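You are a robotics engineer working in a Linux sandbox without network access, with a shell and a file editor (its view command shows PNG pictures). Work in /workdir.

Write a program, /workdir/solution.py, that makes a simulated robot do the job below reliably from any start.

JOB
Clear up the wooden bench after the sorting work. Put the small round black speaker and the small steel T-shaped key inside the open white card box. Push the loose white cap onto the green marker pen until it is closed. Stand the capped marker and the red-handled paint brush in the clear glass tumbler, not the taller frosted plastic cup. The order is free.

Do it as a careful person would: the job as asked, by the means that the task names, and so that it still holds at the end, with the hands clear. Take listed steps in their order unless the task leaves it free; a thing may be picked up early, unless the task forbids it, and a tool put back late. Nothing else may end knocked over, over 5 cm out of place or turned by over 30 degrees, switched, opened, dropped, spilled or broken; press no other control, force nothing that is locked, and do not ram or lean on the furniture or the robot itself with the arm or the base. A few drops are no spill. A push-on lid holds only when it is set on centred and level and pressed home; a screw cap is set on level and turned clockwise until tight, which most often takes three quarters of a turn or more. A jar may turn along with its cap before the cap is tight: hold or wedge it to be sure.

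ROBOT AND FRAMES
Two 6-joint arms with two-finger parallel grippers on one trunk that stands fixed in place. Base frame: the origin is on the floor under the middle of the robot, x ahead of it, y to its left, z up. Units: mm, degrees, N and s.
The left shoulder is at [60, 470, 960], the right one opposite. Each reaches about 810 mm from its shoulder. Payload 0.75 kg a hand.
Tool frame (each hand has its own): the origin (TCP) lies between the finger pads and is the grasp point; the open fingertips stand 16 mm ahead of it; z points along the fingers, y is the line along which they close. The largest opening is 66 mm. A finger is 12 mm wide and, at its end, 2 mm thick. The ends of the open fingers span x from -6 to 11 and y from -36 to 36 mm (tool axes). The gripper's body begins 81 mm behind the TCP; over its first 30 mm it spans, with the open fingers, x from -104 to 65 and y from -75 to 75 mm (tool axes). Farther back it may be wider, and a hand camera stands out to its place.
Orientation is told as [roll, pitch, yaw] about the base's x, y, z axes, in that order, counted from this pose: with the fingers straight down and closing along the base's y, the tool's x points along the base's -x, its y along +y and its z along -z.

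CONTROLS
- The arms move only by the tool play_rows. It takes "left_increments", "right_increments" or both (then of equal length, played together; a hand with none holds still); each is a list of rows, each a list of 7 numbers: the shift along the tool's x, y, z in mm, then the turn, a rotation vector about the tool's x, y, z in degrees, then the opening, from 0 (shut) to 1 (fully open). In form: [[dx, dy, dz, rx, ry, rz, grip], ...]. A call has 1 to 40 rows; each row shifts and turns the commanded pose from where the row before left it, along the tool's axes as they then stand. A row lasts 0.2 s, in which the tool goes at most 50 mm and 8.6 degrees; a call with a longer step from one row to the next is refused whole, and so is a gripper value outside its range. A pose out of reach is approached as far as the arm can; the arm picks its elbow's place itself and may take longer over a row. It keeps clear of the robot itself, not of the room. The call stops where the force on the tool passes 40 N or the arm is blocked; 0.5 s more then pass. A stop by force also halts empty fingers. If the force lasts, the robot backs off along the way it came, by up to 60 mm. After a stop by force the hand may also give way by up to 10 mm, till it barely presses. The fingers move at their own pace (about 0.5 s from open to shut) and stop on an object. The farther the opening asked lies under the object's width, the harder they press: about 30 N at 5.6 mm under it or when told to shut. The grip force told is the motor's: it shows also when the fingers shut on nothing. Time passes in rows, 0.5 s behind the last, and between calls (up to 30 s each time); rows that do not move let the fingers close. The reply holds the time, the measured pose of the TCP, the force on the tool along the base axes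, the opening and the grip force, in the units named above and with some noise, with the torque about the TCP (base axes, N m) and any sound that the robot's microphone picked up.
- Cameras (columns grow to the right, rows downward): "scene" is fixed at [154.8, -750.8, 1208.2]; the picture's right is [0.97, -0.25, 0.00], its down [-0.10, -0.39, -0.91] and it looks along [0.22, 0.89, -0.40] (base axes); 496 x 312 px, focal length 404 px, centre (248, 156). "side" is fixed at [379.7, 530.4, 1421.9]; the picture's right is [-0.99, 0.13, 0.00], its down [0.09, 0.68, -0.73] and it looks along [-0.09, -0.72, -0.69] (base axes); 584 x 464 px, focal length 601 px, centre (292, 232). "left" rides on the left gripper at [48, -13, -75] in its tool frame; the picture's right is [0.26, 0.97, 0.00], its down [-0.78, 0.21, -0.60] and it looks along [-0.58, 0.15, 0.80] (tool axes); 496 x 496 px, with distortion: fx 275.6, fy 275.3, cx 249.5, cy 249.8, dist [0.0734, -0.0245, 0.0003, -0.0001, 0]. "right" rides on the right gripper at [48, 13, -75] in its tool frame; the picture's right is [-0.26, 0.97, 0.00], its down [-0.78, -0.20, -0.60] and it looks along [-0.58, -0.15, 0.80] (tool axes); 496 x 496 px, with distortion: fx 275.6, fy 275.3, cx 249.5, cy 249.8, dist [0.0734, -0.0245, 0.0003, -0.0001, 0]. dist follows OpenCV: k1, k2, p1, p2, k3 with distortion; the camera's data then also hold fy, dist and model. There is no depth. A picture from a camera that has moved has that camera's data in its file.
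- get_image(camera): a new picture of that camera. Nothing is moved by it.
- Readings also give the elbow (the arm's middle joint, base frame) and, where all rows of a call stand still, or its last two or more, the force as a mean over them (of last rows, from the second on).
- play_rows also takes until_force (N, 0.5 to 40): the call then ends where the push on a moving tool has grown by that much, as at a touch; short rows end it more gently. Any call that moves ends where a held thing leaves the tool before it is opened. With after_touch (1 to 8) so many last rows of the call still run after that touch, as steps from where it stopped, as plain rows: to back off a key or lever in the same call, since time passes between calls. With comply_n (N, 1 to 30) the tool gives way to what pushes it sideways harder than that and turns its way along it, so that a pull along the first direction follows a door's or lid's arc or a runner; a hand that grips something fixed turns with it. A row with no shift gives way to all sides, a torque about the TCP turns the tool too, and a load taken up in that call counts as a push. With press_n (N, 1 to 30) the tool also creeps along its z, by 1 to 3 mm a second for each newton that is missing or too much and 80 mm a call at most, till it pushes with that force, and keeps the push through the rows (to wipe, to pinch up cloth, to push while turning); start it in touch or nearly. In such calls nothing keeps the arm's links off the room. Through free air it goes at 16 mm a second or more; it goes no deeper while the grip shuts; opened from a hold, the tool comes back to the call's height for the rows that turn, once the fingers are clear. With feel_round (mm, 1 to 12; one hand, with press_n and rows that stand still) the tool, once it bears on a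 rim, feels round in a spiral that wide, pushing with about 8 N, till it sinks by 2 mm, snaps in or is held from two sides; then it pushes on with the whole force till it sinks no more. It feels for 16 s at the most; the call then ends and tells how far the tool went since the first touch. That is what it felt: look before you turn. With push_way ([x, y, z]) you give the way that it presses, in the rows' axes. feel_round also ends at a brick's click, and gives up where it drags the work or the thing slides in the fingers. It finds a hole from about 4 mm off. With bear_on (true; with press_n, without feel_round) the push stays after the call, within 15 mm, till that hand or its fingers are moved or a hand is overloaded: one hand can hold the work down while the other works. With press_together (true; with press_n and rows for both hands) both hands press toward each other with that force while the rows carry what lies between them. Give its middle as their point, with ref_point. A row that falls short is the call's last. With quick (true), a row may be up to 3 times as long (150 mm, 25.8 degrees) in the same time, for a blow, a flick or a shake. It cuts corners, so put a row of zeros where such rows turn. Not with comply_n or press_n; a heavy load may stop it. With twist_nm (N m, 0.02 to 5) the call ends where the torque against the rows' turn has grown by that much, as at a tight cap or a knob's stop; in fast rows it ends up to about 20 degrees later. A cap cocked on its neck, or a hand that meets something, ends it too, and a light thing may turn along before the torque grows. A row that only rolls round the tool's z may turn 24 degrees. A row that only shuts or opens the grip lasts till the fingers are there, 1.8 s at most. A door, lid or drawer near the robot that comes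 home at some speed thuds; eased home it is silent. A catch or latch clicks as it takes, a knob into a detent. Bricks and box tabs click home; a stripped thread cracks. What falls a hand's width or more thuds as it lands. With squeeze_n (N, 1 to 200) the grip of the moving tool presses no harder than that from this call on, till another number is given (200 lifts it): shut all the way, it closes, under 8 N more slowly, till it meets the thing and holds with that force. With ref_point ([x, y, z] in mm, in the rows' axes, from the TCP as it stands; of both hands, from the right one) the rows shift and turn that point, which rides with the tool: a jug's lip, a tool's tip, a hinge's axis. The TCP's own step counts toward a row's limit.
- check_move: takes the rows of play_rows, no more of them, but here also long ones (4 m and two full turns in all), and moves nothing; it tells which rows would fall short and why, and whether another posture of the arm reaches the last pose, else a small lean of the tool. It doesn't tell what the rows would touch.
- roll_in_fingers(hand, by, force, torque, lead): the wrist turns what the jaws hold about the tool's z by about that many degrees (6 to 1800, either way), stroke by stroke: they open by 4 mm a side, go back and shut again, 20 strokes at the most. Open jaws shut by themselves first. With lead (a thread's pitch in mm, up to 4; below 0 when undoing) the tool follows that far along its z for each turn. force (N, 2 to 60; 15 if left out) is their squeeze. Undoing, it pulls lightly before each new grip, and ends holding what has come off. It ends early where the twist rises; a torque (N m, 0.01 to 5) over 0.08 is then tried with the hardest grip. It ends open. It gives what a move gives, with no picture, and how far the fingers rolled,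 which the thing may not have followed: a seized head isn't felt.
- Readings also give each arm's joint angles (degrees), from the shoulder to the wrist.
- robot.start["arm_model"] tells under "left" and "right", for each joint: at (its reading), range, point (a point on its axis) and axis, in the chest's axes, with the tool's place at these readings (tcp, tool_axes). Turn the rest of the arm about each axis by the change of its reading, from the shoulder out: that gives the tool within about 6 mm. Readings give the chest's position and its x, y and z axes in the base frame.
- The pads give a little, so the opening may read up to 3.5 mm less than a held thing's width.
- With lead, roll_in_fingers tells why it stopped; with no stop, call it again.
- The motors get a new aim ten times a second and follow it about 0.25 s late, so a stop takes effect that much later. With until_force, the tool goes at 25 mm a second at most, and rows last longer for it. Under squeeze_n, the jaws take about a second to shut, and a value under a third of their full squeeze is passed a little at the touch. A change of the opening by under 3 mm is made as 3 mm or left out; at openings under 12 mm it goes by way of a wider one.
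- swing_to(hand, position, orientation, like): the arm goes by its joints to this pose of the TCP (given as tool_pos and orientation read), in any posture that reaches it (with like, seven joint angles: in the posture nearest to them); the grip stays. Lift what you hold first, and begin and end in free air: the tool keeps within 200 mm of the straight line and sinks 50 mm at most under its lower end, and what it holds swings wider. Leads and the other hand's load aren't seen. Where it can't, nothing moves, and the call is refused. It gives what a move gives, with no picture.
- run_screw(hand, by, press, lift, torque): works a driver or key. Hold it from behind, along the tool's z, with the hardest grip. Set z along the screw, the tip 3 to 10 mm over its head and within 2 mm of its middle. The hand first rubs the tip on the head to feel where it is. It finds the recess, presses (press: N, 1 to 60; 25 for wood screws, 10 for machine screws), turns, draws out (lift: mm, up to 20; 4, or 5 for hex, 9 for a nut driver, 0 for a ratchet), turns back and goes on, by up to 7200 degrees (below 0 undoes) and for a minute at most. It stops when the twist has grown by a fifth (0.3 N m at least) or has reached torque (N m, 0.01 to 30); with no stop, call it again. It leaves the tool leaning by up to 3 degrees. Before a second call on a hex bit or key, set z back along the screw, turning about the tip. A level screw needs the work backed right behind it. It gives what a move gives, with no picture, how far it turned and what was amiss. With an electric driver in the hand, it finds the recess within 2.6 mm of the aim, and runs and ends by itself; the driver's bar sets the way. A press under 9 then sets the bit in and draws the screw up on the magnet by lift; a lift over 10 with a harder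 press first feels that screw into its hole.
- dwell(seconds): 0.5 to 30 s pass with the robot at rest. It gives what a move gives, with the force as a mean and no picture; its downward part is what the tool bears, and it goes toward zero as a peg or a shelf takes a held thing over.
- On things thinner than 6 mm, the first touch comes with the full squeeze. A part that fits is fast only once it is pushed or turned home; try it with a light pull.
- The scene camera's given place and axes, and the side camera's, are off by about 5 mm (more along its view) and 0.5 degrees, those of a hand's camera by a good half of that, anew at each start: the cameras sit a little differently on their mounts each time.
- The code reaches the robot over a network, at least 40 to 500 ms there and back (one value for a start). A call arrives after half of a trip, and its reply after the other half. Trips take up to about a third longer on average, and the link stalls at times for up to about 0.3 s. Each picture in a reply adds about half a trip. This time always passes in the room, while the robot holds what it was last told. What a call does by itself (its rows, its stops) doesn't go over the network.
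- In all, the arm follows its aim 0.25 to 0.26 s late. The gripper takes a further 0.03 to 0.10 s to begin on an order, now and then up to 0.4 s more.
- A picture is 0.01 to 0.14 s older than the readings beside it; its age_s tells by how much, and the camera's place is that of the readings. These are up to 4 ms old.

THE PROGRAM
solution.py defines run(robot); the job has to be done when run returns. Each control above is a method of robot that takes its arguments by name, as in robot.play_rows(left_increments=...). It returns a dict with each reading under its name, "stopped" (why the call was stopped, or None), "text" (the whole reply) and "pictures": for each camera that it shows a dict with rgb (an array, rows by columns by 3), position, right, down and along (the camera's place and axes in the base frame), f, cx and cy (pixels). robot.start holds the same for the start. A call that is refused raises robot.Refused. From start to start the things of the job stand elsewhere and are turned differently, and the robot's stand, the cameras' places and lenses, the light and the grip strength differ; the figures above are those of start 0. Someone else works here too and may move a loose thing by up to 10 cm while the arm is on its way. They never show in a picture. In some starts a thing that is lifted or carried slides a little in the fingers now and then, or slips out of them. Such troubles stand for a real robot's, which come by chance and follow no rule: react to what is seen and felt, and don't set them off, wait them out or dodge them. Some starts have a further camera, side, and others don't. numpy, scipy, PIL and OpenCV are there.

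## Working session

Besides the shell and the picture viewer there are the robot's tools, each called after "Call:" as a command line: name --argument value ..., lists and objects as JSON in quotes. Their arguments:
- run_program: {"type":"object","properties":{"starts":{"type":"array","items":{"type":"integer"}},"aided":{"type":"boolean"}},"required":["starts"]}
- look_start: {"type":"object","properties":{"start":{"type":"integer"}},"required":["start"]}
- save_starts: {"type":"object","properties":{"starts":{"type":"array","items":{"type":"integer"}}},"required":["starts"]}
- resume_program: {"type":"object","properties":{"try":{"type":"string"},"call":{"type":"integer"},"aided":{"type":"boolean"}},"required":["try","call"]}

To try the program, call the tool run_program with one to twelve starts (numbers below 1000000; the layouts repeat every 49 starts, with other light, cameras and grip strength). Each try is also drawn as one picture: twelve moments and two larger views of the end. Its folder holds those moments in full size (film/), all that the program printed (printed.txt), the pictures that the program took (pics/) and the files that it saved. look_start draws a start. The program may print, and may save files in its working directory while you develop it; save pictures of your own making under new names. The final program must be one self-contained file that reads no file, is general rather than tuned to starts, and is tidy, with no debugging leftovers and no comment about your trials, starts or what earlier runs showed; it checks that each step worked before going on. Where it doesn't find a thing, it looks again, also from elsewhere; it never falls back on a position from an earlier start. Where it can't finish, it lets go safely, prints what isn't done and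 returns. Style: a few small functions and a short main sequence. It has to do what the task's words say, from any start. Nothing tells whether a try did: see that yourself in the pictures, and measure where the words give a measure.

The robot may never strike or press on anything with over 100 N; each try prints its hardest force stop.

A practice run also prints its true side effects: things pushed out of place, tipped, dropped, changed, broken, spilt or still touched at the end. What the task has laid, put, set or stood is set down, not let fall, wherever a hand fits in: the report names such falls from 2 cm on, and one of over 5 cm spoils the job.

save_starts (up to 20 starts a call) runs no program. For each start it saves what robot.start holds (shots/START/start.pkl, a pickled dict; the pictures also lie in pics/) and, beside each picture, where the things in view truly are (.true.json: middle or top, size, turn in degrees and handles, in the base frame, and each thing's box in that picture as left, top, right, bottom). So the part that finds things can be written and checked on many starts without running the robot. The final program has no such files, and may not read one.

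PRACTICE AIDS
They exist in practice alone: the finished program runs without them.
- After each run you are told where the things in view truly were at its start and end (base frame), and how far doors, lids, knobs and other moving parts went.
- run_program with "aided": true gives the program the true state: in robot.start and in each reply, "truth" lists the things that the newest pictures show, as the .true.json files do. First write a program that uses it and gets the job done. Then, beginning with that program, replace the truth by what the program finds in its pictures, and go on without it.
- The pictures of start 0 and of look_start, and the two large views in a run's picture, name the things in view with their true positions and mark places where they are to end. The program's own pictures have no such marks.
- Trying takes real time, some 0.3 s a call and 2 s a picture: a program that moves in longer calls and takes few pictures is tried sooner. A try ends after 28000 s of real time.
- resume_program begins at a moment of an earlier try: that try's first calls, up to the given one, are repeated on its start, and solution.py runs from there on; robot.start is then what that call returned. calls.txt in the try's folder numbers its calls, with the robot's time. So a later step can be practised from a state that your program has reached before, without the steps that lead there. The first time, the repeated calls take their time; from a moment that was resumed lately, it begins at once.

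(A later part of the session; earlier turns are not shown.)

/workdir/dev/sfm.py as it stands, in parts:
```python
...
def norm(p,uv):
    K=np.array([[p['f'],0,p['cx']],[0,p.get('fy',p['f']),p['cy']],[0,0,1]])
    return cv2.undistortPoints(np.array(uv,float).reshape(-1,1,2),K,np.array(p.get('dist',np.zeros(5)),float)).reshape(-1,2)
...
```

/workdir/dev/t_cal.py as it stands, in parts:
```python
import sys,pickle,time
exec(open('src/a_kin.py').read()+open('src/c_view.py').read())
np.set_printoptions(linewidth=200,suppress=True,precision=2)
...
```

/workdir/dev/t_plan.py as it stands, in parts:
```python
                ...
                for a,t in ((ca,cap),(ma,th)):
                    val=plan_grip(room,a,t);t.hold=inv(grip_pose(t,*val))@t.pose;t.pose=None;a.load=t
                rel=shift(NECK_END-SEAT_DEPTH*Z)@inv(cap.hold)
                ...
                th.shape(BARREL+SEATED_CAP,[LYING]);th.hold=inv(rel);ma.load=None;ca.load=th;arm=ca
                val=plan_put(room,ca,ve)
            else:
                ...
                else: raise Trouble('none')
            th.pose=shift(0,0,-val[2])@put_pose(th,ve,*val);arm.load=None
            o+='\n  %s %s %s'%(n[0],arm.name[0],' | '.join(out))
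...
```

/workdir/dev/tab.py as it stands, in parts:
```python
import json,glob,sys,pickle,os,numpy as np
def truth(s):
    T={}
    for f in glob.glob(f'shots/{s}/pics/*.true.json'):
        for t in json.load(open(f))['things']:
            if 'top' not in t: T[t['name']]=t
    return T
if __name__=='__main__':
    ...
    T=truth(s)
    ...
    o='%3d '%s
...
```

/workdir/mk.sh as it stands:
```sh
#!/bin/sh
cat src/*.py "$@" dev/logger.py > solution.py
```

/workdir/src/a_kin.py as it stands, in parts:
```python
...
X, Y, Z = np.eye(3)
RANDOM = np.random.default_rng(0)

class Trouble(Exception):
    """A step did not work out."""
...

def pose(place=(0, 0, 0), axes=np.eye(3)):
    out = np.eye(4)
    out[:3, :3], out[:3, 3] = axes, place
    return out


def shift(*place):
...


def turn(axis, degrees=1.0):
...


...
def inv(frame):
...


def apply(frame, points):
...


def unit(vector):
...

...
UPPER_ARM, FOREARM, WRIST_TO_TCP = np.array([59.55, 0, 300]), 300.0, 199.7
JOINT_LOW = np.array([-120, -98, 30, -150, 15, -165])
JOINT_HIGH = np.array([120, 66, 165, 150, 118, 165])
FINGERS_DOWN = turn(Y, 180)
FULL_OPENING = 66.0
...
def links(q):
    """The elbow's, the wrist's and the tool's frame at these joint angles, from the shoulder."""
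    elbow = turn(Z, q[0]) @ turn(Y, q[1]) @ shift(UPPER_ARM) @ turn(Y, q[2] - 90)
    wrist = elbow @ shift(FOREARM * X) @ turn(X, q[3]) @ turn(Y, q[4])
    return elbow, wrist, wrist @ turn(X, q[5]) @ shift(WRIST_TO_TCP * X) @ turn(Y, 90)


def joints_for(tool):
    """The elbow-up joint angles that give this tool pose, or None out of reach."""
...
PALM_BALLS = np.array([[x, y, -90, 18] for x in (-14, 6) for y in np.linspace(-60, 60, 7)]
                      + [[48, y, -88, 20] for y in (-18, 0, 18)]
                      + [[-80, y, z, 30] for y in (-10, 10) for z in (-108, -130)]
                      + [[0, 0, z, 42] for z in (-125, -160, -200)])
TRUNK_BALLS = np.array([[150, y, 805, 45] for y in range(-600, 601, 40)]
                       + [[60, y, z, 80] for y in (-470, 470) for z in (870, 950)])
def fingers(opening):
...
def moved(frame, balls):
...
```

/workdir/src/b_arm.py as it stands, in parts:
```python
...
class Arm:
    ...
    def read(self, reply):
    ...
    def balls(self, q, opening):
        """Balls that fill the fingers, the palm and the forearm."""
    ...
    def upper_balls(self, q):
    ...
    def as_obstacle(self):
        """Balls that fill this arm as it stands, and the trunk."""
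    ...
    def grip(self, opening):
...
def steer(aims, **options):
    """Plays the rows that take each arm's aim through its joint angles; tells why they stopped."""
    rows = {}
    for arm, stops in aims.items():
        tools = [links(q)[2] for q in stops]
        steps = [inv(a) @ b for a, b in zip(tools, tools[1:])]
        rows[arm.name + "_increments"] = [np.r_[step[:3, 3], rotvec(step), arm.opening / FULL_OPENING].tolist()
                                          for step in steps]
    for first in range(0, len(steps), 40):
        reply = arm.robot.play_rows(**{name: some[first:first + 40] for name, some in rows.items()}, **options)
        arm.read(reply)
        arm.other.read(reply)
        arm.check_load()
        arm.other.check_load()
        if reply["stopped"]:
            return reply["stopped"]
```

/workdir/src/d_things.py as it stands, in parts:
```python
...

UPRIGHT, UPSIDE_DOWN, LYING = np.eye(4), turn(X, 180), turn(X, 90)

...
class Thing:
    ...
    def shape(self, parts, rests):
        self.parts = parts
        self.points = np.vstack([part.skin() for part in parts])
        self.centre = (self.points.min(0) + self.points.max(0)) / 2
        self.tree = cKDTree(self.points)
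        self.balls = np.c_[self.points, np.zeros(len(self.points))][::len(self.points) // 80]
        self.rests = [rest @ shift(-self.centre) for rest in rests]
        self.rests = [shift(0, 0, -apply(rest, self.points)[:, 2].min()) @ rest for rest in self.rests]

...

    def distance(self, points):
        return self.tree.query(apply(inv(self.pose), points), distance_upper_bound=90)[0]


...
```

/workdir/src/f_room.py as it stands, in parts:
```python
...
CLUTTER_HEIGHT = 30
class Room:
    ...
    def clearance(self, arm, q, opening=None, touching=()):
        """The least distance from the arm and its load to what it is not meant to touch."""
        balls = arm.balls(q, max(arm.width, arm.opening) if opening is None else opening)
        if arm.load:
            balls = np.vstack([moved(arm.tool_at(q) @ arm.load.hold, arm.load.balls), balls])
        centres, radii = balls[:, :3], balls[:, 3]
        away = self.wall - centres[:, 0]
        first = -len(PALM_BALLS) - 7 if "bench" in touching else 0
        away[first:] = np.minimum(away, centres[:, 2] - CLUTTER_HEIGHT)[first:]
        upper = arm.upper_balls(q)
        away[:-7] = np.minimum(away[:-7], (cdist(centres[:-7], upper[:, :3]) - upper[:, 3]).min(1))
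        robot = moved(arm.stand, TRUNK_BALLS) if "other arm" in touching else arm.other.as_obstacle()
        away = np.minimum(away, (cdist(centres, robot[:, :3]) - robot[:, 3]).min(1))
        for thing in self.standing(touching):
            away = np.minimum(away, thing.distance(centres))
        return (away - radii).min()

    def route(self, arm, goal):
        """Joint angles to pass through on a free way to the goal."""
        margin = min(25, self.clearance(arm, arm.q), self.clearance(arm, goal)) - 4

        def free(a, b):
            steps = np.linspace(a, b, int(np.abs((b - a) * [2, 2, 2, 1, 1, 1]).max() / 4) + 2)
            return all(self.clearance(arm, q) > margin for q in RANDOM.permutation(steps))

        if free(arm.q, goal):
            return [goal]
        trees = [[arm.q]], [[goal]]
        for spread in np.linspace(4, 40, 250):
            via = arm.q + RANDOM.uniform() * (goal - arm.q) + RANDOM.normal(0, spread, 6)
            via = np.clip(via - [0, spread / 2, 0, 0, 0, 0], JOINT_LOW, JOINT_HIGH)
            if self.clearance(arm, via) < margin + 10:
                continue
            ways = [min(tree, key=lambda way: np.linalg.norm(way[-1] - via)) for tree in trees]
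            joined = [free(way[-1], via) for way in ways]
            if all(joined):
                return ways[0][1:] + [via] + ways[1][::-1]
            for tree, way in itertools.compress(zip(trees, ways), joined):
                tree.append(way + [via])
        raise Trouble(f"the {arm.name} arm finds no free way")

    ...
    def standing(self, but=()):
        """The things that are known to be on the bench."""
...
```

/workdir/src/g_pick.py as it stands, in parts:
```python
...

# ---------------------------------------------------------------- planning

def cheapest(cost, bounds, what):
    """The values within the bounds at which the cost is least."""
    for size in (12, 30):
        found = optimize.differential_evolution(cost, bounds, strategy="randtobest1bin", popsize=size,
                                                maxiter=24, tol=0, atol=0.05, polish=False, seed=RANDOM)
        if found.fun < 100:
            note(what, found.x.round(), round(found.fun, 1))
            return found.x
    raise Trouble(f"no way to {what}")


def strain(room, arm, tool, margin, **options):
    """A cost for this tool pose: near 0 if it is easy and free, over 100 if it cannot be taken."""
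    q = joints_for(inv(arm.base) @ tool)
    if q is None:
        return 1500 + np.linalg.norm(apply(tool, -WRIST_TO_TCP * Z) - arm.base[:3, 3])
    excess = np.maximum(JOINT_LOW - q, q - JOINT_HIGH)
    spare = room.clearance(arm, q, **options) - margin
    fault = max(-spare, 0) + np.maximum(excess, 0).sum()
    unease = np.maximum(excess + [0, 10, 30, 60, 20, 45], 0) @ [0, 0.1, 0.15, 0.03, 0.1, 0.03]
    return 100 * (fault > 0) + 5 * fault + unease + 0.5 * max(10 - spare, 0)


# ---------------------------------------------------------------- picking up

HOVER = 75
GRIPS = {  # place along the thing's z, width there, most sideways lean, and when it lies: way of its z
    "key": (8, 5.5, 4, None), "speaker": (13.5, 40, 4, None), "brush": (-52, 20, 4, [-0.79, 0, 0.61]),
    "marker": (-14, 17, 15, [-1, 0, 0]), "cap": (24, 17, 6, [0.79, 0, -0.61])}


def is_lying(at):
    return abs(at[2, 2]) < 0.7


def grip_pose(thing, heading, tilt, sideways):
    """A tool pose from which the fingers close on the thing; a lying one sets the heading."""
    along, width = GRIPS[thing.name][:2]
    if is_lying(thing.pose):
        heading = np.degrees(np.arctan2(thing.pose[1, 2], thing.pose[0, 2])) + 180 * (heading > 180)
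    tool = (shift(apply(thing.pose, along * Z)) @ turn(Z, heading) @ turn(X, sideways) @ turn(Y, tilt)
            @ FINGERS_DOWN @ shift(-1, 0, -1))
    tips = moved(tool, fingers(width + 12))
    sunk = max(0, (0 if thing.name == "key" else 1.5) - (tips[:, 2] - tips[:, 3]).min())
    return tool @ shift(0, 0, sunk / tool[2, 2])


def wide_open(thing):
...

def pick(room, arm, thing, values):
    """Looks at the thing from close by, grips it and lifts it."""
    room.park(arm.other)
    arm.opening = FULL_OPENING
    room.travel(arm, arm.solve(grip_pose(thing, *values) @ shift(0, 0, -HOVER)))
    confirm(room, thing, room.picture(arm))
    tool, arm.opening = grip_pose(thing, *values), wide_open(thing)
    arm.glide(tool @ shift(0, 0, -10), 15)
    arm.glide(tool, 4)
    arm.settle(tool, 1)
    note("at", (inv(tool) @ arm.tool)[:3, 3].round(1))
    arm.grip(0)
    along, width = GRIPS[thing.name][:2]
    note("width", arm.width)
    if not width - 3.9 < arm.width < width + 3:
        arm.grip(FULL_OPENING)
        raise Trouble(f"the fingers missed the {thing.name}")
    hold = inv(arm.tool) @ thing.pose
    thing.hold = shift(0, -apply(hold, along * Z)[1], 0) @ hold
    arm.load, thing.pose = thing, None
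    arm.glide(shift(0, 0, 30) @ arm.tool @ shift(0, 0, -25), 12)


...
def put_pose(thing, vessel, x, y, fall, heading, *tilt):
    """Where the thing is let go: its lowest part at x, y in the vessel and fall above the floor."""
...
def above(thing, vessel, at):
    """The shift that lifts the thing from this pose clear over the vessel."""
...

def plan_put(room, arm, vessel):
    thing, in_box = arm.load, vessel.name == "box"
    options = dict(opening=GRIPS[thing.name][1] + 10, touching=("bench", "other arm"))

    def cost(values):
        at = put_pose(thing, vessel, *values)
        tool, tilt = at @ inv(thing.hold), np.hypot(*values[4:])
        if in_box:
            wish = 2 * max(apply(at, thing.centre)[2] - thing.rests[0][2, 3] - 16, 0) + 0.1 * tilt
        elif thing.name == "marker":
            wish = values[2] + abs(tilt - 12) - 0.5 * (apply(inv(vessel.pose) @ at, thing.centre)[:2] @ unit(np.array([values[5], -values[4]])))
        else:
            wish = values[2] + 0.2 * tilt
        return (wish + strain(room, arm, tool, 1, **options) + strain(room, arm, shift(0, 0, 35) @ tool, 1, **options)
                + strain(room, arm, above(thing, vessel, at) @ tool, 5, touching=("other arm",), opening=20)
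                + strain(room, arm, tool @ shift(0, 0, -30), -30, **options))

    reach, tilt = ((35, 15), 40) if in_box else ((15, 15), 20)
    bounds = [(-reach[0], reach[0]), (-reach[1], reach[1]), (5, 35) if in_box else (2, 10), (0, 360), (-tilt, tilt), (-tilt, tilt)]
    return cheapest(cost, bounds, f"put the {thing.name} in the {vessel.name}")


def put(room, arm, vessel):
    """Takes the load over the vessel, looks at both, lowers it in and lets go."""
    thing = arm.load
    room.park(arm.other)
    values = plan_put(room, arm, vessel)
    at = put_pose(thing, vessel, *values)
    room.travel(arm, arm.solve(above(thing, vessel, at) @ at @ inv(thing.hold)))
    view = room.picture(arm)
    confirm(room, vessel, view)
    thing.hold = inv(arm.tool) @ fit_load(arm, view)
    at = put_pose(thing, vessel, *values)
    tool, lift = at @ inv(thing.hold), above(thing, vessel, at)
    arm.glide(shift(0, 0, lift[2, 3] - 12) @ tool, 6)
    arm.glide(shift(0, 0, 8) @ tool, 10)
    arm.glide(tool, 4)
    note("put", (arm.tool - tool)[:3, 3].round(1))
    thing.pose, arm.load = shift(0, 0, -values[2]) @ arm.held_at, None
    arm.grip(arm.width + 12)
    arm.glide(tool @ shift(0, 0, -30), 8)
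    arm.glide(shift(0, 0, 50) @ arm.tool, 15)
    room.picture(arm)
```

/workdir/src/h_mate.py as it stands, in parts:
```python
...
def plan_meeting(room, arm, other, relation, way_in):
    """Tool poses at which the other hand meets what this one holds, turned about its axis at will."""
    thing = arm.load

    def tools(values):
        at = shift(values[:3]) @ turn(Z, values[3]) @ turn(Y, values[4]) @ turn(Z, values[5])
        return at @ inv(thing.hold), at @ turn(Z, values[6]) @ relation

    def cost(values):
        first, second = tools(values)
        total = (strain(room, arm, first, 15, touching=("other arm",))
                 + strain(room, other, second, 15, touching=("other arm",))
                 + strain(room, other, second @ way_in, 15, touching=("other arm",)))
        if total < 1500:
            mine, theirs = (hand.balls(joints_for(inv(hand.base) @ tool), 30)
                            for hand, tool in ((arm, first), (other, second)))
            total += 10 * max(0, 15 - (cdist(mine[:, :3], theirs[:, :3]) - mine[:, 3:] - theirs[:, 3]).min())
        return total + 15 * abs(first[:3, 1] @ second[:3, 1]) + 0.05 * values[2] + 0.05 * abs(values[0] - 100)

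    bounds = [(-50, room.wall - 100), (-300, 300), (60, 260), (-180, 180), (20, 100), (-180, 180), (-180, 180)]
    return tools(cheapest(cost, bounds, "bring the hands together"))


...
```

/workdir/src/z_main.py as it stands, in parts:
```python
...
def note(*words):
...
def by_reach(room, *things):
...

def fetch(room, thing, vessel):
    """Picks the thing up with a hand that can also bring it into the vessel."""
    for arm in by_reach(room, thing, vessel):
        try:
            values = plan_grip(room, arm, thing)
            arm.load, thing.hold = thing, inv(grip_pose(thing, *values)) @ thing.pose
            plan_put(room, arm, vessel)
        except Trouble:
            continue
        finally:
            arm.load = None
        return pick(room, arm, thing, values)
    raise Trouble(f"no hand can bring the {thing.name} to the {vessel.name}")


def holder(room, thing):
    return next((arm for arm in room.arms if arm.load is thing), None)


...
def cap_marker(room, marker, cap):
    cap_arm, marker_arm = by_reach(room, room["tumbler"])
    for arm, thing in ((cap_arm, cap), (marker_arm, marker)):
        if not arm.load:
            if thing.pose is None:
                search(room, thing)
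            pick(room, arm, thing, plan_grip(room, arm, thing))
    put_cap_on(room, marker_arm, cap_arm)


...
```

```bash
cd /workdir; python - <<'E'
p='src/a_kin.py';s=open(p).read()
s=s.replace('''    elbow = turn(Z, q[0]) @ turn(Y, q[1]) @ shift(UPPER_ARM) @ turn(Y, q[2] - 90)
    wrist = elbow @ shift(FOREARM * X) @ turn(X, q[3]) @ turn(Y, q[4])
    return elbow, wrist, wrist @ turn(X, q[5]) @ shift(WRIST_TO_TCP * X) @ turn(Y, 90)
''','''    angles = np.radians(q)[:, None, None]
    joints = np.eye(4) + np.sin(angles) * JOINT_SPINS + (1 - np.cos(angles)) * JOINT_SPINS @ JOINT_SPINS
    elbow = joints[0] @ joints[1] @ TO_ELBOW @ joints[2]
    wrist = elbow @ TO_WRIST @ joints[3] @ joints[4]
    return elbow, wrist, wrist @ joints[5] @ TO_TOOL
''')
s=s.replace('''FINGERS_DOWN =''','''JOINT_SPINS = np.array([np.pad(np.cross(np.eye(3), axis), (0, 1)) for axis in (Z, Y, Y, X, Y, X)])
TO_ELBOW, TO_WRIST = shift(UPPER_ARM) @ turn(Y, -90), shift(FOREARM * X)
TO_TOOL = shift(WRIST_TO_TCP * X) @ turn(Y, 90)
FINGERS_DOWN =''')
s=s.replace('''def pose(place=(0, 0, 0), axes=np.eye(3)):
    out = np.eye(4)''','''def pose(place=(0, 0, 0), axes=np.eye(3)):
    out = UPRIGHT.copy()''').replace("RANDOM = ","UPRIGHT = np.eye(4)\nRANDOM = ",1)
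open(p,'w').write(s)
p='src/d_things.py';s=open(p).read()
s=s.replace("UPRIGHT, UPSIDE_DOWN, LYING = np.eye(4), turn","UPSIDE_DOWN, LYING = turn")
s=s.replace('''        self.centre = (self.points.min(0) + self.points.max(0)) / 2
''','''        self.half = np.ptp(self.points, axis=0) / 2
        self.centre = self.points.min(0) + self.half
''')
s=s.replace('''    def distance(self, points):
        return self.tree.query(apply(inv(self.pose), points), distance_upper_bound=90)[0]
''','''    def distance(self, points, radii=0):
        """How far each point or ball is from the surface; farther ones are judged by the bounds."""
        local = (points - self.pose[:3, 3]) @ self.pose[:3, :3]
        away = np.sqrt((np.maximum(np.abs(local - self.centre) - self.half, 0) ** 2).sum(1))
        near = away < radii + 20
        if near.any():
            away[near] = self.tree.query(local[near])[0]
        return away - radii

    def width(self, along):
        return 2 * self.points[np.abs(self.points[:, 2] - along) < 2, 0].max()
''')
open(p,'w').write(s)
p='src/f_room.py';s=open(p).read()
a=s.index('        centres, radii = balls[:, :3], balls[:, 3]\n');b=s.index('    def route(')
s=s[:a]+'''        centres, radii = balls[:, :3], balls[:, 3]
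        low = -len(PALM_BALLS) - 7 if "bench" in touching else 0
        robot = moved(arm.stand, TRUNK_BALLS) if "other arm" in touching else arm.other.as_obstacle()
        return min((self.wall - centres[:, 0] - radii).min(), (centres[:, 2] - radii)[low:].min() - CLUTTER_HEIGHT,
                   between(balls, robot), between(balls[:-7], arm.upper_balls(q)),
                   *(thing.distance(centres, radii).min() for thing in self.standing(touching)))

'''+s[b:]
open(p,'w').write(s)
p='src/a_kin.py';s=open(p).read()
s=s.rstrip('\n')+'''


def between(balls, others):
    return (cdist(balls[:, :3], others[:, :3]) - balls[:, 3:] - others[:, 3]).min()


'''
open(p,'w').write(s)
p='src/h_mate.py';s=open(p).read()
s=s.replace("(cdist(mine[:, :3], theirs[:, :3]) - mine[:, 3:] - theirs[:, 3]).min())","between(mine, theirs))")
s=s.replace('"bring the hands together"))','"bring the hands together")[0])')
s=s.replace('''        total = (strain(room, arm, first, 15, touching=("other arm",))
                 + strain(room, other, second, 15, touching=("other arm",))
                 + strain(room, other, second @ way_in, 15, touching=("other arm",)))
''','''        total = strain(room, arm, [first], 15) + strain(room, other, [second, second @ way_in], 15)
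''')
open(p,'w').write(s)

p='src/g_pick.py';s=open(p).read()
a=s.index('# ---------------------------------------------------------------- planning');b=s.index('def pick(')
s=s[:a]+'''# ---------------------------------------------------------------- planning

def cheapest(cost, bounds, what):
    """The values within the bounds at which the cost is least, and that cost."""
    for size in (10, 20):
        found = optimize.differential_evolution(cost, bounds, strategy="randtobest1bin", popsize=size,
                                                maxiter=30, tol=0.02, atol=0.2, polish=False, seed=RANDOM)
        if found.fun < 100:
            note(what, found.x.round(), round(found.fun, 1))
            return found.x, found.fun
    raise Trouble(f"no way to {what}")


def strain(room, arm, tools, margin, opening=None, touching=()):
    """A cost for these tool poses: near 0 if all are easy and free, over 100 if one cannot be taken."""
    costs = []
    for tool in tools:
        q = joints_for(inv(arm.base) @ tool)
        if q is None:
            return 1500 + np.linalg.norm(apply(tool, -WRIST_TO_TCP * Z) - arm.base[:3, 3])
        excess = np.maximum(JOINT_LOW - q, q - JOINT_HIGH)
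        spare = room.clearance(arm, q, opening, ("other arm", *touching)) - margin
        fault = max(-spare, 0) + np.maximum(excess + 3, 0).sum()
        unease = np.maximum(excess + [0, 10, 25, 60, 20, 45], 0) @ [0, 0.1, 0.2, 0.03, 0.1, 0.03]
        costs.append(100 * (fault > 0) + 5 * fault + unease + 0.08 * max(10 - spare, 0) ** 2)
    return max(costs)


# ---------------------------------------------------------------- picking up

HOVER = 75
GRIPS = {  # best and farthest place along the thing's z, most sideways lean, its z in the hand if it lies
    "key": (8, 9, 4, None), "speaker": (13.4, 13.6, 4, None), "brush": (-52, -15, 8, [-0.79, 0, 0.61]),
    "marker": (-14, -15, 15, [-1, 0, 0]), "cap": (24, 25, 6, [0.79, 0, -0.61])}


def is_lying(at):
    return abs(at[2, 2]) < 0.7


def grip_pose(thing, along, heading, tilt, sideways):
    """A tool pose from which the fingers close on the thing; a lying one sets the heading."""
    if is_lying(thing.pose):
        heading = np.degrees(np.arctan2(thing.pose[1, 2], thing.pose[0, 2])) + 180 * (heading > 180)
    tool = (shift(apply(thing.pose, along * Z)) @ turn(Z, heading) @ turn(X, sideways) @ turn(Y, tilt)
            @ FINGERS_DOWN @ shift(-1, 0, -1))
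    tips = moved(tool, fingers(thing.width(along) + 12))
    sunk = max(0, (0 if thing.name == "key" else 1.5) - (tips[:, 2] - tips[:, 3]).min())
    return tool @ shift(0, 0, sunk / tool[2, 2])


def plan_grip(room, arm, thing, headings=(0, 360)):
    best, farthest, most, way = GRIPS[thing.name]

    def cost(values):
        along, _, slant, sideways = values
        tool = grip_pose(thing, *values)
        if way and is_lying(thing.pose):
            slant = np.degrees(np.arcsin(thing.pose[:3, 2] @ tool[:3, 2]) - np.arcsin(way[2]))
            slant = abs(slant) + 20 * (way[0] * thing.pose[:3, 2] @ tool[:3, 0] < 0)
        return (strain(room, arm, [tool, tool @ shift(0, 0, -30)], 4, thing.width(along) + 24, ("bench", thing))
                + strain(room, arm, [tool @ shift(0, 0, -HOVER)], 0, FULL_OPENING)
                + 0.3 * abs(slant) + 0.3 * abs(sideways) + 0.1 * abs(along - best))

    return cheapest(cost, [sorted((best, farthest)), headings, (-42, 42), (-most, most)], f"take the {thing.name}")


'''+s[b:]
s=s.replace('''    tool, arm.opening = grip_pose(thing, *values), wide_open(thing)
''','''    tool, width = grip_pose(thing, *values), thing.width(values[0])
    arm.opening = width + 24
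''').replace('''    along, width = GRIPS[thing.name][:2]
    note("width", arm.width)''','''    note("width", arm.width, width)''').replace("apply(hold, along * Z)[1]","apply(hold, values[0] * Z)[1]").replace("< width + 3:","< width + 6:")
a=s.index('def plan_put(');b=s.index('def put(')
s=s[:a]+'''def plan_put(room, arm, vessel):
    thing, in_box = arm.load, vessel.name == "box"
    opening = thing.width(inv(thing.hold)[2, 3]) + 10

    def cost(values):
        at = put_pose(thing, vessel, *values)
        tool, fall, tilt = at @ inv(thing.hold), values[2], np.hypot(*values[4:])
        if in_box:
            wish = 2 * max(apply(at, thing.centre)[2] - thing.rests[0][2, 3] - 15, 0) + 0.1 * tilt
        elif thing.name == "marker":
            outward = values[:2] @ unit(np.array([values[5], -values[4]]))
            wish = fall + abs(tilt - 12) + 0.5 * (12 - outward)
        else:
            wish = fall + 0.2 * tilt
        return (wish + strain(room, arm, [tool, shift(0, 0, 35) @ tool], 1, opening, ("bench",))
                + strain(room, arm, [above(thing, vessel, at) @ tool], 0, opening))

    (x, y), falls, tilt = ((35, 15), (4, 35), 40) if in_box else ((15, 15), (2, 10), 20)
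    return cheapest(cost, [(-x, x), (-y, y), falls, (0, 360), (-tilt, tilt), (-tilt, tilt)],
                    f"put the {thing.name} in the {vessel.name}")


'''+s[b:]
s=s.replace("values = plan_put(room, arm, vessel)\n","values = plan_put(room, arm, vessel)[0]\n")
open(p,'w').write(s)

p='src/z_main.py';s=open(p).read()
a=s.index('def fetch(');b=s.index('def holder(')
s=s[:a]+'''def plan_errand(room, thing, vessel):
    """The hand and grip with which the thing is most easily brought into the vessel."""
    plans = []
    for arm, headings in itertools.product(by_reach(room, thing, vessel), [(0, 180), (181, 360)]):
        with contextlib.suppress(Trouble):
            values, cost = plan_grip(room, arm, thing, headings)
            arm.load, thing.hold = thing, inv(grip_pose(thing, *values)) @ thing.pose
            plans.append((cost + plan_put(room, arm, vessel)[1], arm, values))
        arm.load = None
        if plans and plans[-1][0] < 12:
            break
    if not plans:
        raise Trouble(f"no hand can bring the {thing.name} to the {vessel.name}")
    return min(plans, key=lambda plan: plan[0])[1:]


'''+s[b:]
s=s.replace('''        fetch(room, thing, vessel)
''','''        arm, values = plan_errand(room, thing, vessel)
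        pick(room, arm, thing, values)
''').replace("plan_grip(room, arm, thing))","plan_grip(room, arm, thing)[0])")
open(p,'w').write(s)
p='src/a_kin.py';s=open(p).read();open(p,'w').write('import contextlib\n'+s)
p='src/b_arm.py';s=open(p).read()
s=s.replace("arm.opening / FULL_OPENING]","min(arm.opening / FULL_OPENING, 1)]")
open(p,'w').write(s)

p='dev/t_plan.py';s=open(p).read()
s=s.replace("val=plan_grip(room,a,t);","val=plan_grip(room,a,t)[0];").replace("val=plan_put(room,ca,ve)","val=plan_put(room,ca,ve)[0]")
a=s.index("                for arm in by_reach");b=s.index("            th.pose=shift(0,0,-val[2])")
s=s[:a]+'''                arm,val=plan_errand(room,th,ve);k=len(out);out[:]=['n%d'%k,str(val.round())]
                arm.load=th;th.hold=inv(grip_pose(th,*val))@th.pose;val=plan_put(room,arm,ve)[0]
                out.append('drop %d'%(apply(put_pose(th,ve,*val),th.centre)[2]-th.rests[0][2,3]-2))
'''+s[b:]
open(p,'w').write(s)
E
export OMP_NUM_THREADS=1; python dev/t_plan.py 0 2 3 & python dev/t_plan.py 1 32 4; wait
```

```text
Traceback (most recent call last):
  File "/workdir/dev/t_plan.py", line 30, in <module>
    arm,val=plan_errand(room,th,ve);k=len(out);out[:]=['n%d'%k,str(val.round())]
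            ~~~~~~~~~~~^^^^^^^^^^^^
  File "<string>", line 1269, in plan_errand
  File "<string>", line 1082, in plan_put
  File "<string>", line 527, in width
ValueError: zero-size array to reduction operation maximum which has no identity
Traceback (most recent call last):
  File "/workdir/dev/t_plan.py", line 30, in <module>
    arm,val=plan_errand(room,th,ve);k=len(out);out[:]=['n%d'%k,str(val.round())]
            ~~~~~~~~~~~^^^^^^^^^^^^
  File "<string>", line 1269, in plan_errand
  File "<string>", line 1082, in plan_put
  File "<string>", line 527, in width
ValueError: zero-size array to reduction operation maximum which has no identity
```

```bash
cd /workdir; python - <<'E'
p='src/g_pick.py';s=open(p).read()
s=s.replace('''def plan_put(room, arm, vessel):
    thing, in_box = arm.load, vessel.name == "box"
    opening = thing.width(inv(thing.hold)[2, 3]) + 10
''','''def plan_put(room, arm, vessel):
    thing, in_box = arm.load, vessel.name == "box"
    opening = thing.width(GRIPS[thing.name][0]) + 10
''')
open(p,'w').write(s)
E
export OMP_NUM_THREADS=1; python dev/t_plan.py 0 2 3 & python dev/t_plan.py 1 32 4; wait; wc -l src/*
```

```text
1
  k r n4 | [ 8 35 0 -0.] | [ 29 -3 9 292 -16 27.] 31.8 | drop 23
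  s r n4 | [13 35 -4 -0.] | [ -1 3 24 202 -29 14.] 61.3 | drop 35
  m l [ 24 266 0 0.] 0.1 | [-14 27 0 0.] 0.1 | [ 95 -117 81 156 63 89 3.] 4.9 | [ -5 -7 2 140 9 -7.] 5.1
  b l n2 | [-52 63 -34 -0.] | [ -0 12 2 360 -2 -2.] 5.3 | drop 94 43
0
  k r n2 | [ 8 145 -0 -0.] | [ 14 -1 9 194 8 -18.] 3.2 | drop 12
  s r n6 | [ 13 356 0 -0.] | [ 8 7 5 209 8 -10.] 13.8 | drop 14
  m l [ 25 282 -0 -0.] 0.1 | [-14 118 -0 0.] 0.1 | [ 93 -2 96 92 43 82 167.] 5.8 | [-3 -8 2 54 11 -4.] 5.0
  b l n2 | [-52 116 -34 -0.] | [ 2 11 2 349 -0 0.] 4.1 | drop 93 47
32
  k r n4 | [ 8 103 0 -0.] | [-22 2 5 79 -3 -30.] 23.0 | drop 18
  speaker FAIL no way to put the speaker in the box ['n4', '[ 14 340 0 0.]']
  m l [24 70 -0 0.] 0.2 | [-14 98 -0 -0.] 0.1 | [ 89 16 129 80 41 97 20.] 7.0 | [ -8 -8 2 143 9 -8.] 8.2
  b l n2 | [-52 101 -30 -7.] | [ 2 10 2 345 0 -0.] 4.0 | drop 93 37
2
  k r n4 | [ 8 87 0 -0.] | [-24 -4 4 91 -3 -33.] 22.8 | drop 18
  s r n4 | [ 14 340 -0 -0.] | [-15 -15 14 244 6 -29.] 39.3 | drop 26
  m l [25 69 -0 -0.] 0.1 | [-14 79 -0 -0.] 0.1 | [ 98 -71 91 101 59 90 20.] 5.0 | [ -6 -9 2 148 10 -6.] 5.2
  b l n3 | [-15 338 -15 7.] | [ -8 8 3 269 -10 7.] 14.5 | drop 96 56
4
  k r n4 | [ 9 31 -9 4.] | [ 20 -6 4 278 -1 21.] 14.1 | drop 13
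  s l n8 | [ 14 108 29 -0.] | [ -2 -14 4 298 12 -1.] 10.7 | drop 13
  m l [ 25 226 -0 0.] 0.1 | [-14 18 -8 0.] 2.7 | [ 103 -86 107 84 64 34 -139.] 7.4 | [-4 -8 2 53 11 -5.] 5.0
  b l n2 | [-52 89 -34 -0.] | [-3 12 2 15 -2 3.] 5.1 | drop 95 43
3
  k r n4 | [ 8 290 -0 -0.] | [-15 -8 5 188 25 30.] 21.5 | drop 17
  s r n4 | [ 14 102 0 -0.] | [ 12 -15 13 336 4 32.] 37.0 | drop 24
  m l [24 1 -0 -0.] 0.1 | [-15 108 -0 -0.] 0.1 | [ 74 -27 83 90 56 115 88.] 7.0 | [ 3 -8 2 213 11 3.] 5.2
  b l n2 | [-51 166 -34 0.] | [-2 11 2 13 -0 -1.] 3.8 | drop 94 37
  131 src/a_kin.py
  158 src/b_arm.py
  182 src/c_view.py
   85 src/d_things.py
  183 src/e_find.py
  164 src/f_room.py
  221 src/g_pick.py
  127 src/h_mate.py
   83 src/z_main.py
 1334 total
```

```bash
cd /workdir; python - <<'E'
p='src/g_pick.py';s=open(p).read()
s=s.replace("if found.fun < 100:","if found.fun < 500:").replace("over 100 if one","over 500 if one").replace("100 * (fault > 0)","500 * (fault > 0)")
s=s.replace("return 1500 + np","return 5000 + np")
s=s.replace("[0, 10, 25, 60, 20, 45], 0) @ [0, 0.1, 0.2, 0.03, 0.1, 0.03]","[0, 10, 20, 60, 20, 45], 0) @ [0, 0.1, 0.2, 0.03, 0.1, 0.03]")
s=s.replace("opening = thing.width(GRIPS[thing.name][0]) + 10","opening = thing.width(GRIPS[thing.name][0]) + 5")
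s=s.replace("shift(0, 0, 35) @ tool], 1, opening","shift(0, 0, 35) @ tool], 0, opening").replace("(4, 35), 40)","(4, 33), 40)")
s=s.replace("arm.grip(arm.width + 12)","arm.grip(arm.width + (8 if vessel.name == \"box\" else 20))")
open(p,'w').write(s)
p='src/h_mate.py';s=open(p).read()
s=s.replace("total < 1500","total < 5000")
open(p,'w').write(s)
E
./mk.sh
```

```text
(no output)
```

Call:
run_program --starts '[0,2,4]'

```text
start 0: the program ran to its end; ended at 451 s after 174 calls; force stops 0; side effects: none; picture: runs/015_start0/film.png
truly, at the start (base frame, mm): small black speaker middle [431.0, -87.0, 742.0], turned -75.0 degrees; white card insert top [531.0, -96.0, 736.0], turned -9.0 degrees; small steel t key middle [389.0, -242.0, 738.0], turned -24.0 degrees; green marker middle [345.0, -75.0, 743.0], turned 0.0 degrees; glass tumbler middle [500.0, 80.0, 780.0], turned -90.0 degrees; narrow red paint brush middle [417.0, 62.0, 741.0], turned -85.0 degrees; marker cap middle [345.0, 52.0, 752.0], turned -90.0 degrees; white card insert middle [531.0, -96.0, 763.0], turned -9.0 degrees; pale grey light switch middle [427.0, -352.0, 740.0], turned -73.0 degrees; black webbing strap middle [416.0, -388.0, 743.0], its own corners [[414.0, -515.0, 735.0], [406.0, -355.0, 747.0], [387.0, -332.0, 741.0], [384.0, -508.0, 735.0]], 88% lying open; black trim bar middle [570.0, -220.0, 741.0], turned 0.0 degrees; frosted plastic cup middle [588.0, 60.0, 797.0], turned -90.0 degrees; red perfume bottle middle [571.0, -321.0, 749.0], turned 35.0 degrees
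truly, at the end (base frame, mm): small black speaker middle [564.0, -104.0, 746.0], turned -161.0 degrees; white card insert top [531.0, -97.0, 736.0], turned -9.0 degrees; small steel t key middle [521.0, -94.0, 742.0], turned 96.0 degrees; green marker middle [488.0, 87.0, 800.0], turned -58.0 degrees; glass tumbler middle [494.0, 81.0, 780.0], turned -89.0 degrees; narrow red paint brush middle [491.0, 69.0, 831.0], turned 104.0 degrees; black webbing strap middle [416.0, -388.0, 743.0], its own corners [[414.0, -515.0, 735.0], [406.0, -355.0, 747.0], [387.0, -332.0, 741.0], [384.0, -508.0, 735.0]], 88% lying open; pale grey light switch middle [427.0, -352.0, 740.0], turned -73.0 degrees; black power adapter middle [451.0, -589.0, 749.0], turned 176.0 degrees; marker cap middle [488.0, 88.0, 853.0], turned -121.0 degrees; black three-way socket wrench middle [515.0, 235.0, 742.0], turned -90.0 degrees; big led bulb middle [520.0, -533.0, 765.0], turned -76.0 degrees; blue bottle opener middle [546.0, -393.0, 736.0], turned -150.0 degrees; red perfume bottle middle [571.0, -321.0, 749.0], turned 35.0 degrees; blue plastic clip middle [474.0, -631.0, 744.0], turned -178.0 degrees
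truly, parts that move: perfume bottle sprayer slides from 0 (shut) to 2 (open) mm: -0 at the start, -0 to -0 on the way, -0 at the end
139 PRESS snap False [(9, (12.4), 6, 20), (12, (12.5), 20, 22), (15, (13.1), 27, 16)] [ 0.5  1.2 13.1] 30.2 30.0

start 2: the program crashed; ended at 453 s after 152 calls; force stops 1, the hardest at 40 N; side effects: green marker is still touched; green marker/cap is still touched; picture: runs/015_start2/film.png
truly, at the start (base frame, mm): small black speaker middle [425.0, -202.0, 742.0], turned -122.0 degrees; white card insert top [612.0, -65.0, 736.0], turned 30.0 degrees; small steel t key middle [476.0, -84.0, 738.0], turned -178.0 degrees; green marker middle [395.0, -25.0, 743.0], turned 0.0 degrees; glass tumbler middle [550.0, 130.0, 780.0], turned -90.0 degrees; narrow red paint brush middle [475.0, 170.0, 741.0], turned 110.0 degrees; marker cap middle [395.0, 102.0, 752.0], turned -90.0 degrees; frosted plastic cup middle [638.0, 110.0, 797.0], turned -90.0 degrees; black three-way socket wrench middle [565.0, 285.0, 742.0], turned -90.0 degrees; pale grey light switch middle [477.0, -302.0, 740.0], turned -73.0 degrees; black webbing strap middle [466.0, -338.0, 743.0], its own corners [[464.0, -465.0, 735.0], [456.0, -305.0, 747.0], [437.0, -282.0, 741.0], [434.0, -458.0, 735.0]], 88% lying open; white card insert middle [612.0, -65.0, 763.0], turned 30.0 degrees
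truly, at the end (base frame, mm): small black speaker middle [425.0, -204.0, 742.0], turned -123.0 degrees; white card insert top [612.0, -68.0, 736.0], turned 31.0 degrees; small steel t key middle [600.0, -73.0, 742.0], turned 34.0 degrees; green marker middle [490.0, -65.0, 828.0], turned 99.0 degrees; glass tumbler middle [550.0, 130.0, 780.0], turned -90.0 degrees; narrow red paint brush middle [475.0, 170.0, 741.0], turned 110.0 degrees; marker cap middle [485.0, -28.0, 867.0], turned 113.0 degrees; white card insert middle [612.0, -68.0, 763.0], turned 31.0 degrees; black trim bar middle [620.0, -170.0, 741.0], turned 0.0 degrees; frosted plastic cup middle [638.0, 110.0, 797.0], turned -90.0 degrees; pale grey light switch middle [477.0, -302.0, 740.0], turned -73.0 degrees; red perfume bottle middle [621.0, -271.0, 749.0], turned 35.0 degrees; black webbing strap middle [466.0, -338.0, 743.0], its own corners [[464.0, -465.0, 735.0], [456.0, -305.0, 747.0], [437.0, -282.0, 741.0], [434.0, -458.0, 735.0]], 88% lying open; blue bottle opener middle [596.0, -343.0, 736.0], turned -150.0 degrees; black three-way socket wrench middle [565.0, 285.0, 742.0], turned -90.0 degrees; big led bulb middle [570.0, -483.0, 765.0], turned -76.0 degrees
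truly, parts that move: perfume bottle sprayer slides from 0 (shut) to 2 (open) mm: -0 at the start, -0 to -0 on the way, -0 at the end
TROUBLE the fingers missed the speaker
TROUBLE the fingers missed the speaker
TROUBLE the fingers missed the speaker
152 PRESS  True [(9, (12.2), 35, 19), (12, (12.2), 15, 20), (15, (13.1), 40, 30), (18, (11.7), 8, 4)] [-0.6 -1.1 11.7] 33.5 32.9
TROUBLE the cap did not snap home
Traceback (most recent call last):
  File "solution.py", line 1354, in run
    try: _run(r)
         ~~~~^^^
  File "solution.py", line 1330, in run
    persist(room, cap_marker, "marker", "cap")
    ~~~~~~~^^^^^^^^^^^^^^^^^^^^^^^^^^^^^^^^^^^
  File "solution.py", line 1312, in persist
    step(room, *(room[name] for name in names))
    ~~~~^^^^^^^^^^^^^^^^^^^^^^^^^^^^^^^^^^^^^^^
  File "solution.py", line 1299, in cap_marker
    put_cap_on(room, marker_arm, cap_arm)
    ~~~~~~~~~~^^^^^^^^^^^^^^^^^^^^^^^^^^^
  File "solution.py", line 1244, in put_cap_on
    raise Trouble("the cap did not snap home")
<run_path>.Trouble: the cap did not snap home

start 4: the program ran to its end; ended at 589 s after 206 calls; force stops 1, the hardest at 55 N; side effects: none; picture: runs/015_start4/film.png
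truly, at the start (base frame, mm): small black speaker middle [427.0, -86.0, 742.0], turned 57.0 degrees; white card insert top [526.0, 23.0, 736.0], turned -150.0 degrees; small steel t key middle [516.0, -75.0, 738.0], turned -12.0 degrees; green marker middle [395.0, 25.0, 743.0], turned 0.0 degrees; glass tumbler middle [550.0, 180.0, 780.0], turned -90.0 degrees; narrow red paint brush middle [453.0, 293.0, 741.0], turned -84.0 degrees; marker cap middle [395.0, 152.0, 752.0], turned -90.0 degrees; pale grey light switch middle [477.0, -252.0, 740.0], turned -73.0 degrees; white card insert middle [526.0, 23.0, 763.0], turned -150.0 degrees; frosted plastic cup middle [638.0, 160.0, 797.0], turned -90.0 degrees; black webbing strap middle [466.0, -288.0, 743.0], its own corners [[464.0, -416.0, 735.0], [456.0, -255.0, 747.0], [437.0, -232.0, 741.0], [434.0, -409.0, 735.0]], 88% lying open; black three-way socket wrench middle [565.0, 335.0, 742.0], turned -90.0 degrees; black trim bar middle [620.0, -120.0, 741.0], turned 0.0 degrees; red perfume bottle middle [621.0, -221.0, 749.0], turned 35.0 degrees; blue bottle opener middle [595.0, -293.0, 736.0], turned -150.0 degrees; perfume bottle sprayer middle [662.0, -192.0, 749.0], slid to -0.0 (shut 0.0, open 2.0)
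truly, at the end (base frame, mm): small black speaker middle [479.0, -142.0, 742.0], turned 62.0 degrees; white card insert top [526.0, 23.0, 736.0], turned -150.0 degrees; small steel t key middle [516.0, -75.0, 738.0], turned -12.0 degrees; green marker middle [530.0, 186.0, 801.0], turned -43.0 degrees; glass tumbler middle [550.0, 180.0, 780.0], turned -90.0 degrees; narrow red paint brush middle [558.0, 179.0, 831.0], turned 106.0 degrees; marker cap middle [518.0, 192.0, 852.0], turned -86.0 degrees; black webbing strap middle [466.0, -288.0, 743.0], its own corners [[464.0, -416.0, 735.0], [456.0, -255.0, 747.0], [437.0, -232.0, 741.0], [434.0, -409.0, 735.0]], 88% lying open; black power adapter middle [501.0, -489.0, 749.0], turned 176.0 degrees; pale grey light switch middle [477.0, -252.0, 740.0], turned -73.0 degrees; blue plastic clip middle [523.0, -531.0, 744.0], turned -178.0 degrees; big led bulb middle [570.0, -433.0, 765.0], turned -76.0 degrees; black three-way socket wrench middle [568.0, 340.0, 742.0], turned -96.0 degrees
truly, parts that move: perfume bottle sprayer slides from 0 (shut) to 2 (open) mm: -0 at the start, -0 to -0 on the way, -0 at the end; timer dial turns from 0 (shut) to 330 (open) degrees: 0 at the start, 0 to 0 on the way, 0 at the end
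TROUBLE the fingers missed the key
TROUBLE the fingers missed the key
TROUBLE the fingers missed the key
TROUBLE the fingers missed the speaker
TROUBLE the speaker was not where it had been seen
TROUBLE the fingers missed the speaker
159 PRESS snap False [(9, (12.5), 27, 19), (12, (12.9), 27, 13), (15, (12.9), 29, 21), (18, (13.8), 15, 24)] [ 0.2  0.2 13.8] 26.2 25.9
TROUBLE the fingers missed the brush
```

```bash
cd /workdir; for s in 0 2 4; do echo == $s; grep -v -E ' (take|put the|bring)' runs/015_start$s/notes.txt | tr '\n' ';' ; echo; done
```

```text
== 0
65 id marker [(0.25), (0.16)];65 id brush [(0.23)];65 id box [(0.1), (0.02)];65 id tumbler [np.float32(0.29)];65 id cup [(0.02), (0.02)];65 id speaker [(0.36)];65 id cap [(0.22), (0.07)];65 id key [(0.15)];67 look key 0.58 [2. 4.];70 at [-0.6  0.4 -0. ];71 width 4.9 5.5;74 look box 0.41 [2.6 0.2];74 load key 0.65 [1.6 0.9];77 put [2.  2.3 0.9];83 look speaker 0.67 [1.  2.7];87 at [ 0.1 -0.7  0.1];88 width 36.4 40.0;91 look box 0.41 [1.8 0.7];91 load speaker 0.71 [2.9 3.9];94 put [1.4 0.9 2.3];101 look cap 0.58 [0.5 0.2];107 at [-0.6 -0.3 -0.4];108 width 15.9 17.0;112 look marker 0.68 [0.3 0.1];116 at [-0.6 -0.6  0.1];117 width 15.5 17.0;122 load marker 0.51 [4.9 2.8];122 across 0.6 0.5;122 load cap 0.64 [1.9 4.4];122 across 0.63 3.1;125 load marker 0.53 [0.6 1. ];125 across 0.46 0.7;125 load cap 0.61 [1.5 3.4];125 across 0.71 1.0;136 enter [-14, -14, -15, -13, -13, -13, -10, -8, -5, -2, 2, 6] [-0.3  1.9];139 PRESS snap False [(9, (12.4), 6, 20), (12, (12.5), 20, 22), (15, (13.1), 27, 16)] [ 0.5  1.2 13.1] 30.2 30.0;141 load marker 0.54 [0.5 2.9];146 look tumbler 0.71 [0.6 1.1];146 load marker 0.5 [3. 3.];149 put [-0.3  0.6 -0.3];155 look brush 0.65 [2.5 0.9];161 at [-1.6  0.8 -1.4];162 width 19.4 20.0;166 look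 tumbler 0.69 [5. 4.];166 load brush 0.67 [3.8 3.2];169 put [-0.   0.2 -1.6];
== 2
66 id marker [(0.26), (0.16)];66 id brush [(0.29)];66 id box [(0.08)];66 id tumbler [np.float32(0.34)];66 id cup [(0.02), (0.01)];66 id speaker [(0.49)];66 id cap [(0.25)];66 id key [(0.17)];69 look key 0.45 [0.3 0.9];75 at [-0.   0.7  0.3];76 width 4.9 5.5;79 look box 0.41 [3.4 0.3];79 load key 0.67 [4.4 0.8];82 put [-1.  -1.6 -0.9];88 look speaker 0.74 [0.6 0.9];94 at [0. 2. 1.];95 width 36.0 40.0;99 look speaker 0.76 [1.4 0.6];101 at [-0.5  0.4  0.4];102 width 35.7 40.0;106 look speaker 0.76 [0.8 0.2];112 at [-0.9  1.7  0.9];113 width 35.3 40.0;118 look cap 0.58 [1.2 8.4];121 at [-0.5  0.4 -0.3];122 width 17.8 17.0;126 look marker 0.71 [0.2 0.4];132 at [-1.   0.1  1.2];133 width 15.4 17.0;139 load marker 0.58 [1.7 0.6];139 across 0.41 0.8;139 load cap 0.59 [5.5 1.1];139 across 0.65 2.9;142 load marker 0.58 [0.7 0.1];142 across 0.41 0.5;142 load cap 0.64 [3.4 0.8];142 across 0.59 3.8;148 enter [-15, -11, -5, -2, 2, 3, 7] [ 0.3 -0.8];152 PRESS  True [(9, (12.2), 35, 19), (12, (12.2), 15, 20), (15, (13.1), 40, 30), (18, (11.7), 8, 4)] [-0.6 -1.1 11.7] 33.5 32.9;
== 4
66 id marker [(0.24), (0.17)];66 id brush [(0.25)];66 id box [(0.09)];66 id tumbler [np.float32(0.34)];66 id cup [(0.02), (0.02)];66 id speaker [(0.47)];66 id cap [(0.23)];66 id key [(0.09), (0.08), (0.06)];68 look key 0.35 [1.7 1.3];72 at [ 0.  -0.7  0.1];73 width 14.8 5.5;77 look key 0.33 [3.2 2.4];80 at [0.6 0.2 0. ];81 width 14.8 5.5;85 look key 0.35 [3.8 2. ];88 at [-0.1 -1.  -0. ];89 width 14.8 5.5;94 look speaker 0.65 [2.  1.5];97 at [-0.4  0.1 -0.4];98 width 0.0 40.0;102 look speaker 0.07 [11.   0.9];109 id speaker [(0.46), (0.37)];111 look speaker 0.71 [0.6 0.4];117 at [-0.1  0.4  0.4];118 width 35.6 40.0;123 look cap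 0.62 [1.1 0.2];125 at [-0.3 -0.5 -0.4];126 width 16.0 17.0;130 look marker 0.68 [0.2 0.1];136 at [-1.2  0.2 -0. ];137 width 15.6 17.0;143 load marker 0.5 [1.9 1.2];143 across 0.53 1.1;143 load cap 0.62 [0.4 1. ];143 across 0.7 0.7;146 load marker 0.52 [1.2 0.6];146 across 0.49 1.3;146 load cap 0.64 [0.7 0.9];146 across 0.61 0.2;155 enter [-15, -13, -14, -10, -10, -6, -2, -2, 2, 6] [ 0.4 -0.4];159 PRESS snap False [(9, (12.5), 27, 19), (12, (12.9), 27, 13), (15, (12.9), 29, 21), (18, (13.8), 15, 24)] [ 0.2  0.2 13.8] 26.2 25.9;161 load marker 0.51 [0.8 1.3];167 look tumbler 0.69 [0.7 0.7];167 load marker 0.55 [1.2 1.3];170 put [-1.3 -0.6  0.6];176 look brush 0.63 [2.2 0.5];182 at [ 0.8  1.7 -2.6];183 width 38.0 20.0;187 look brush 0.66 [1.6 0.6];193 at [-0.1  1.2 -1.3];194 width 19.2 20.0;197 look tumbler 0.7 [0.8 0.3];197 load brush 0.64 [3.2 1.4];200 put [-0.4 -2.1 -1.5];
```

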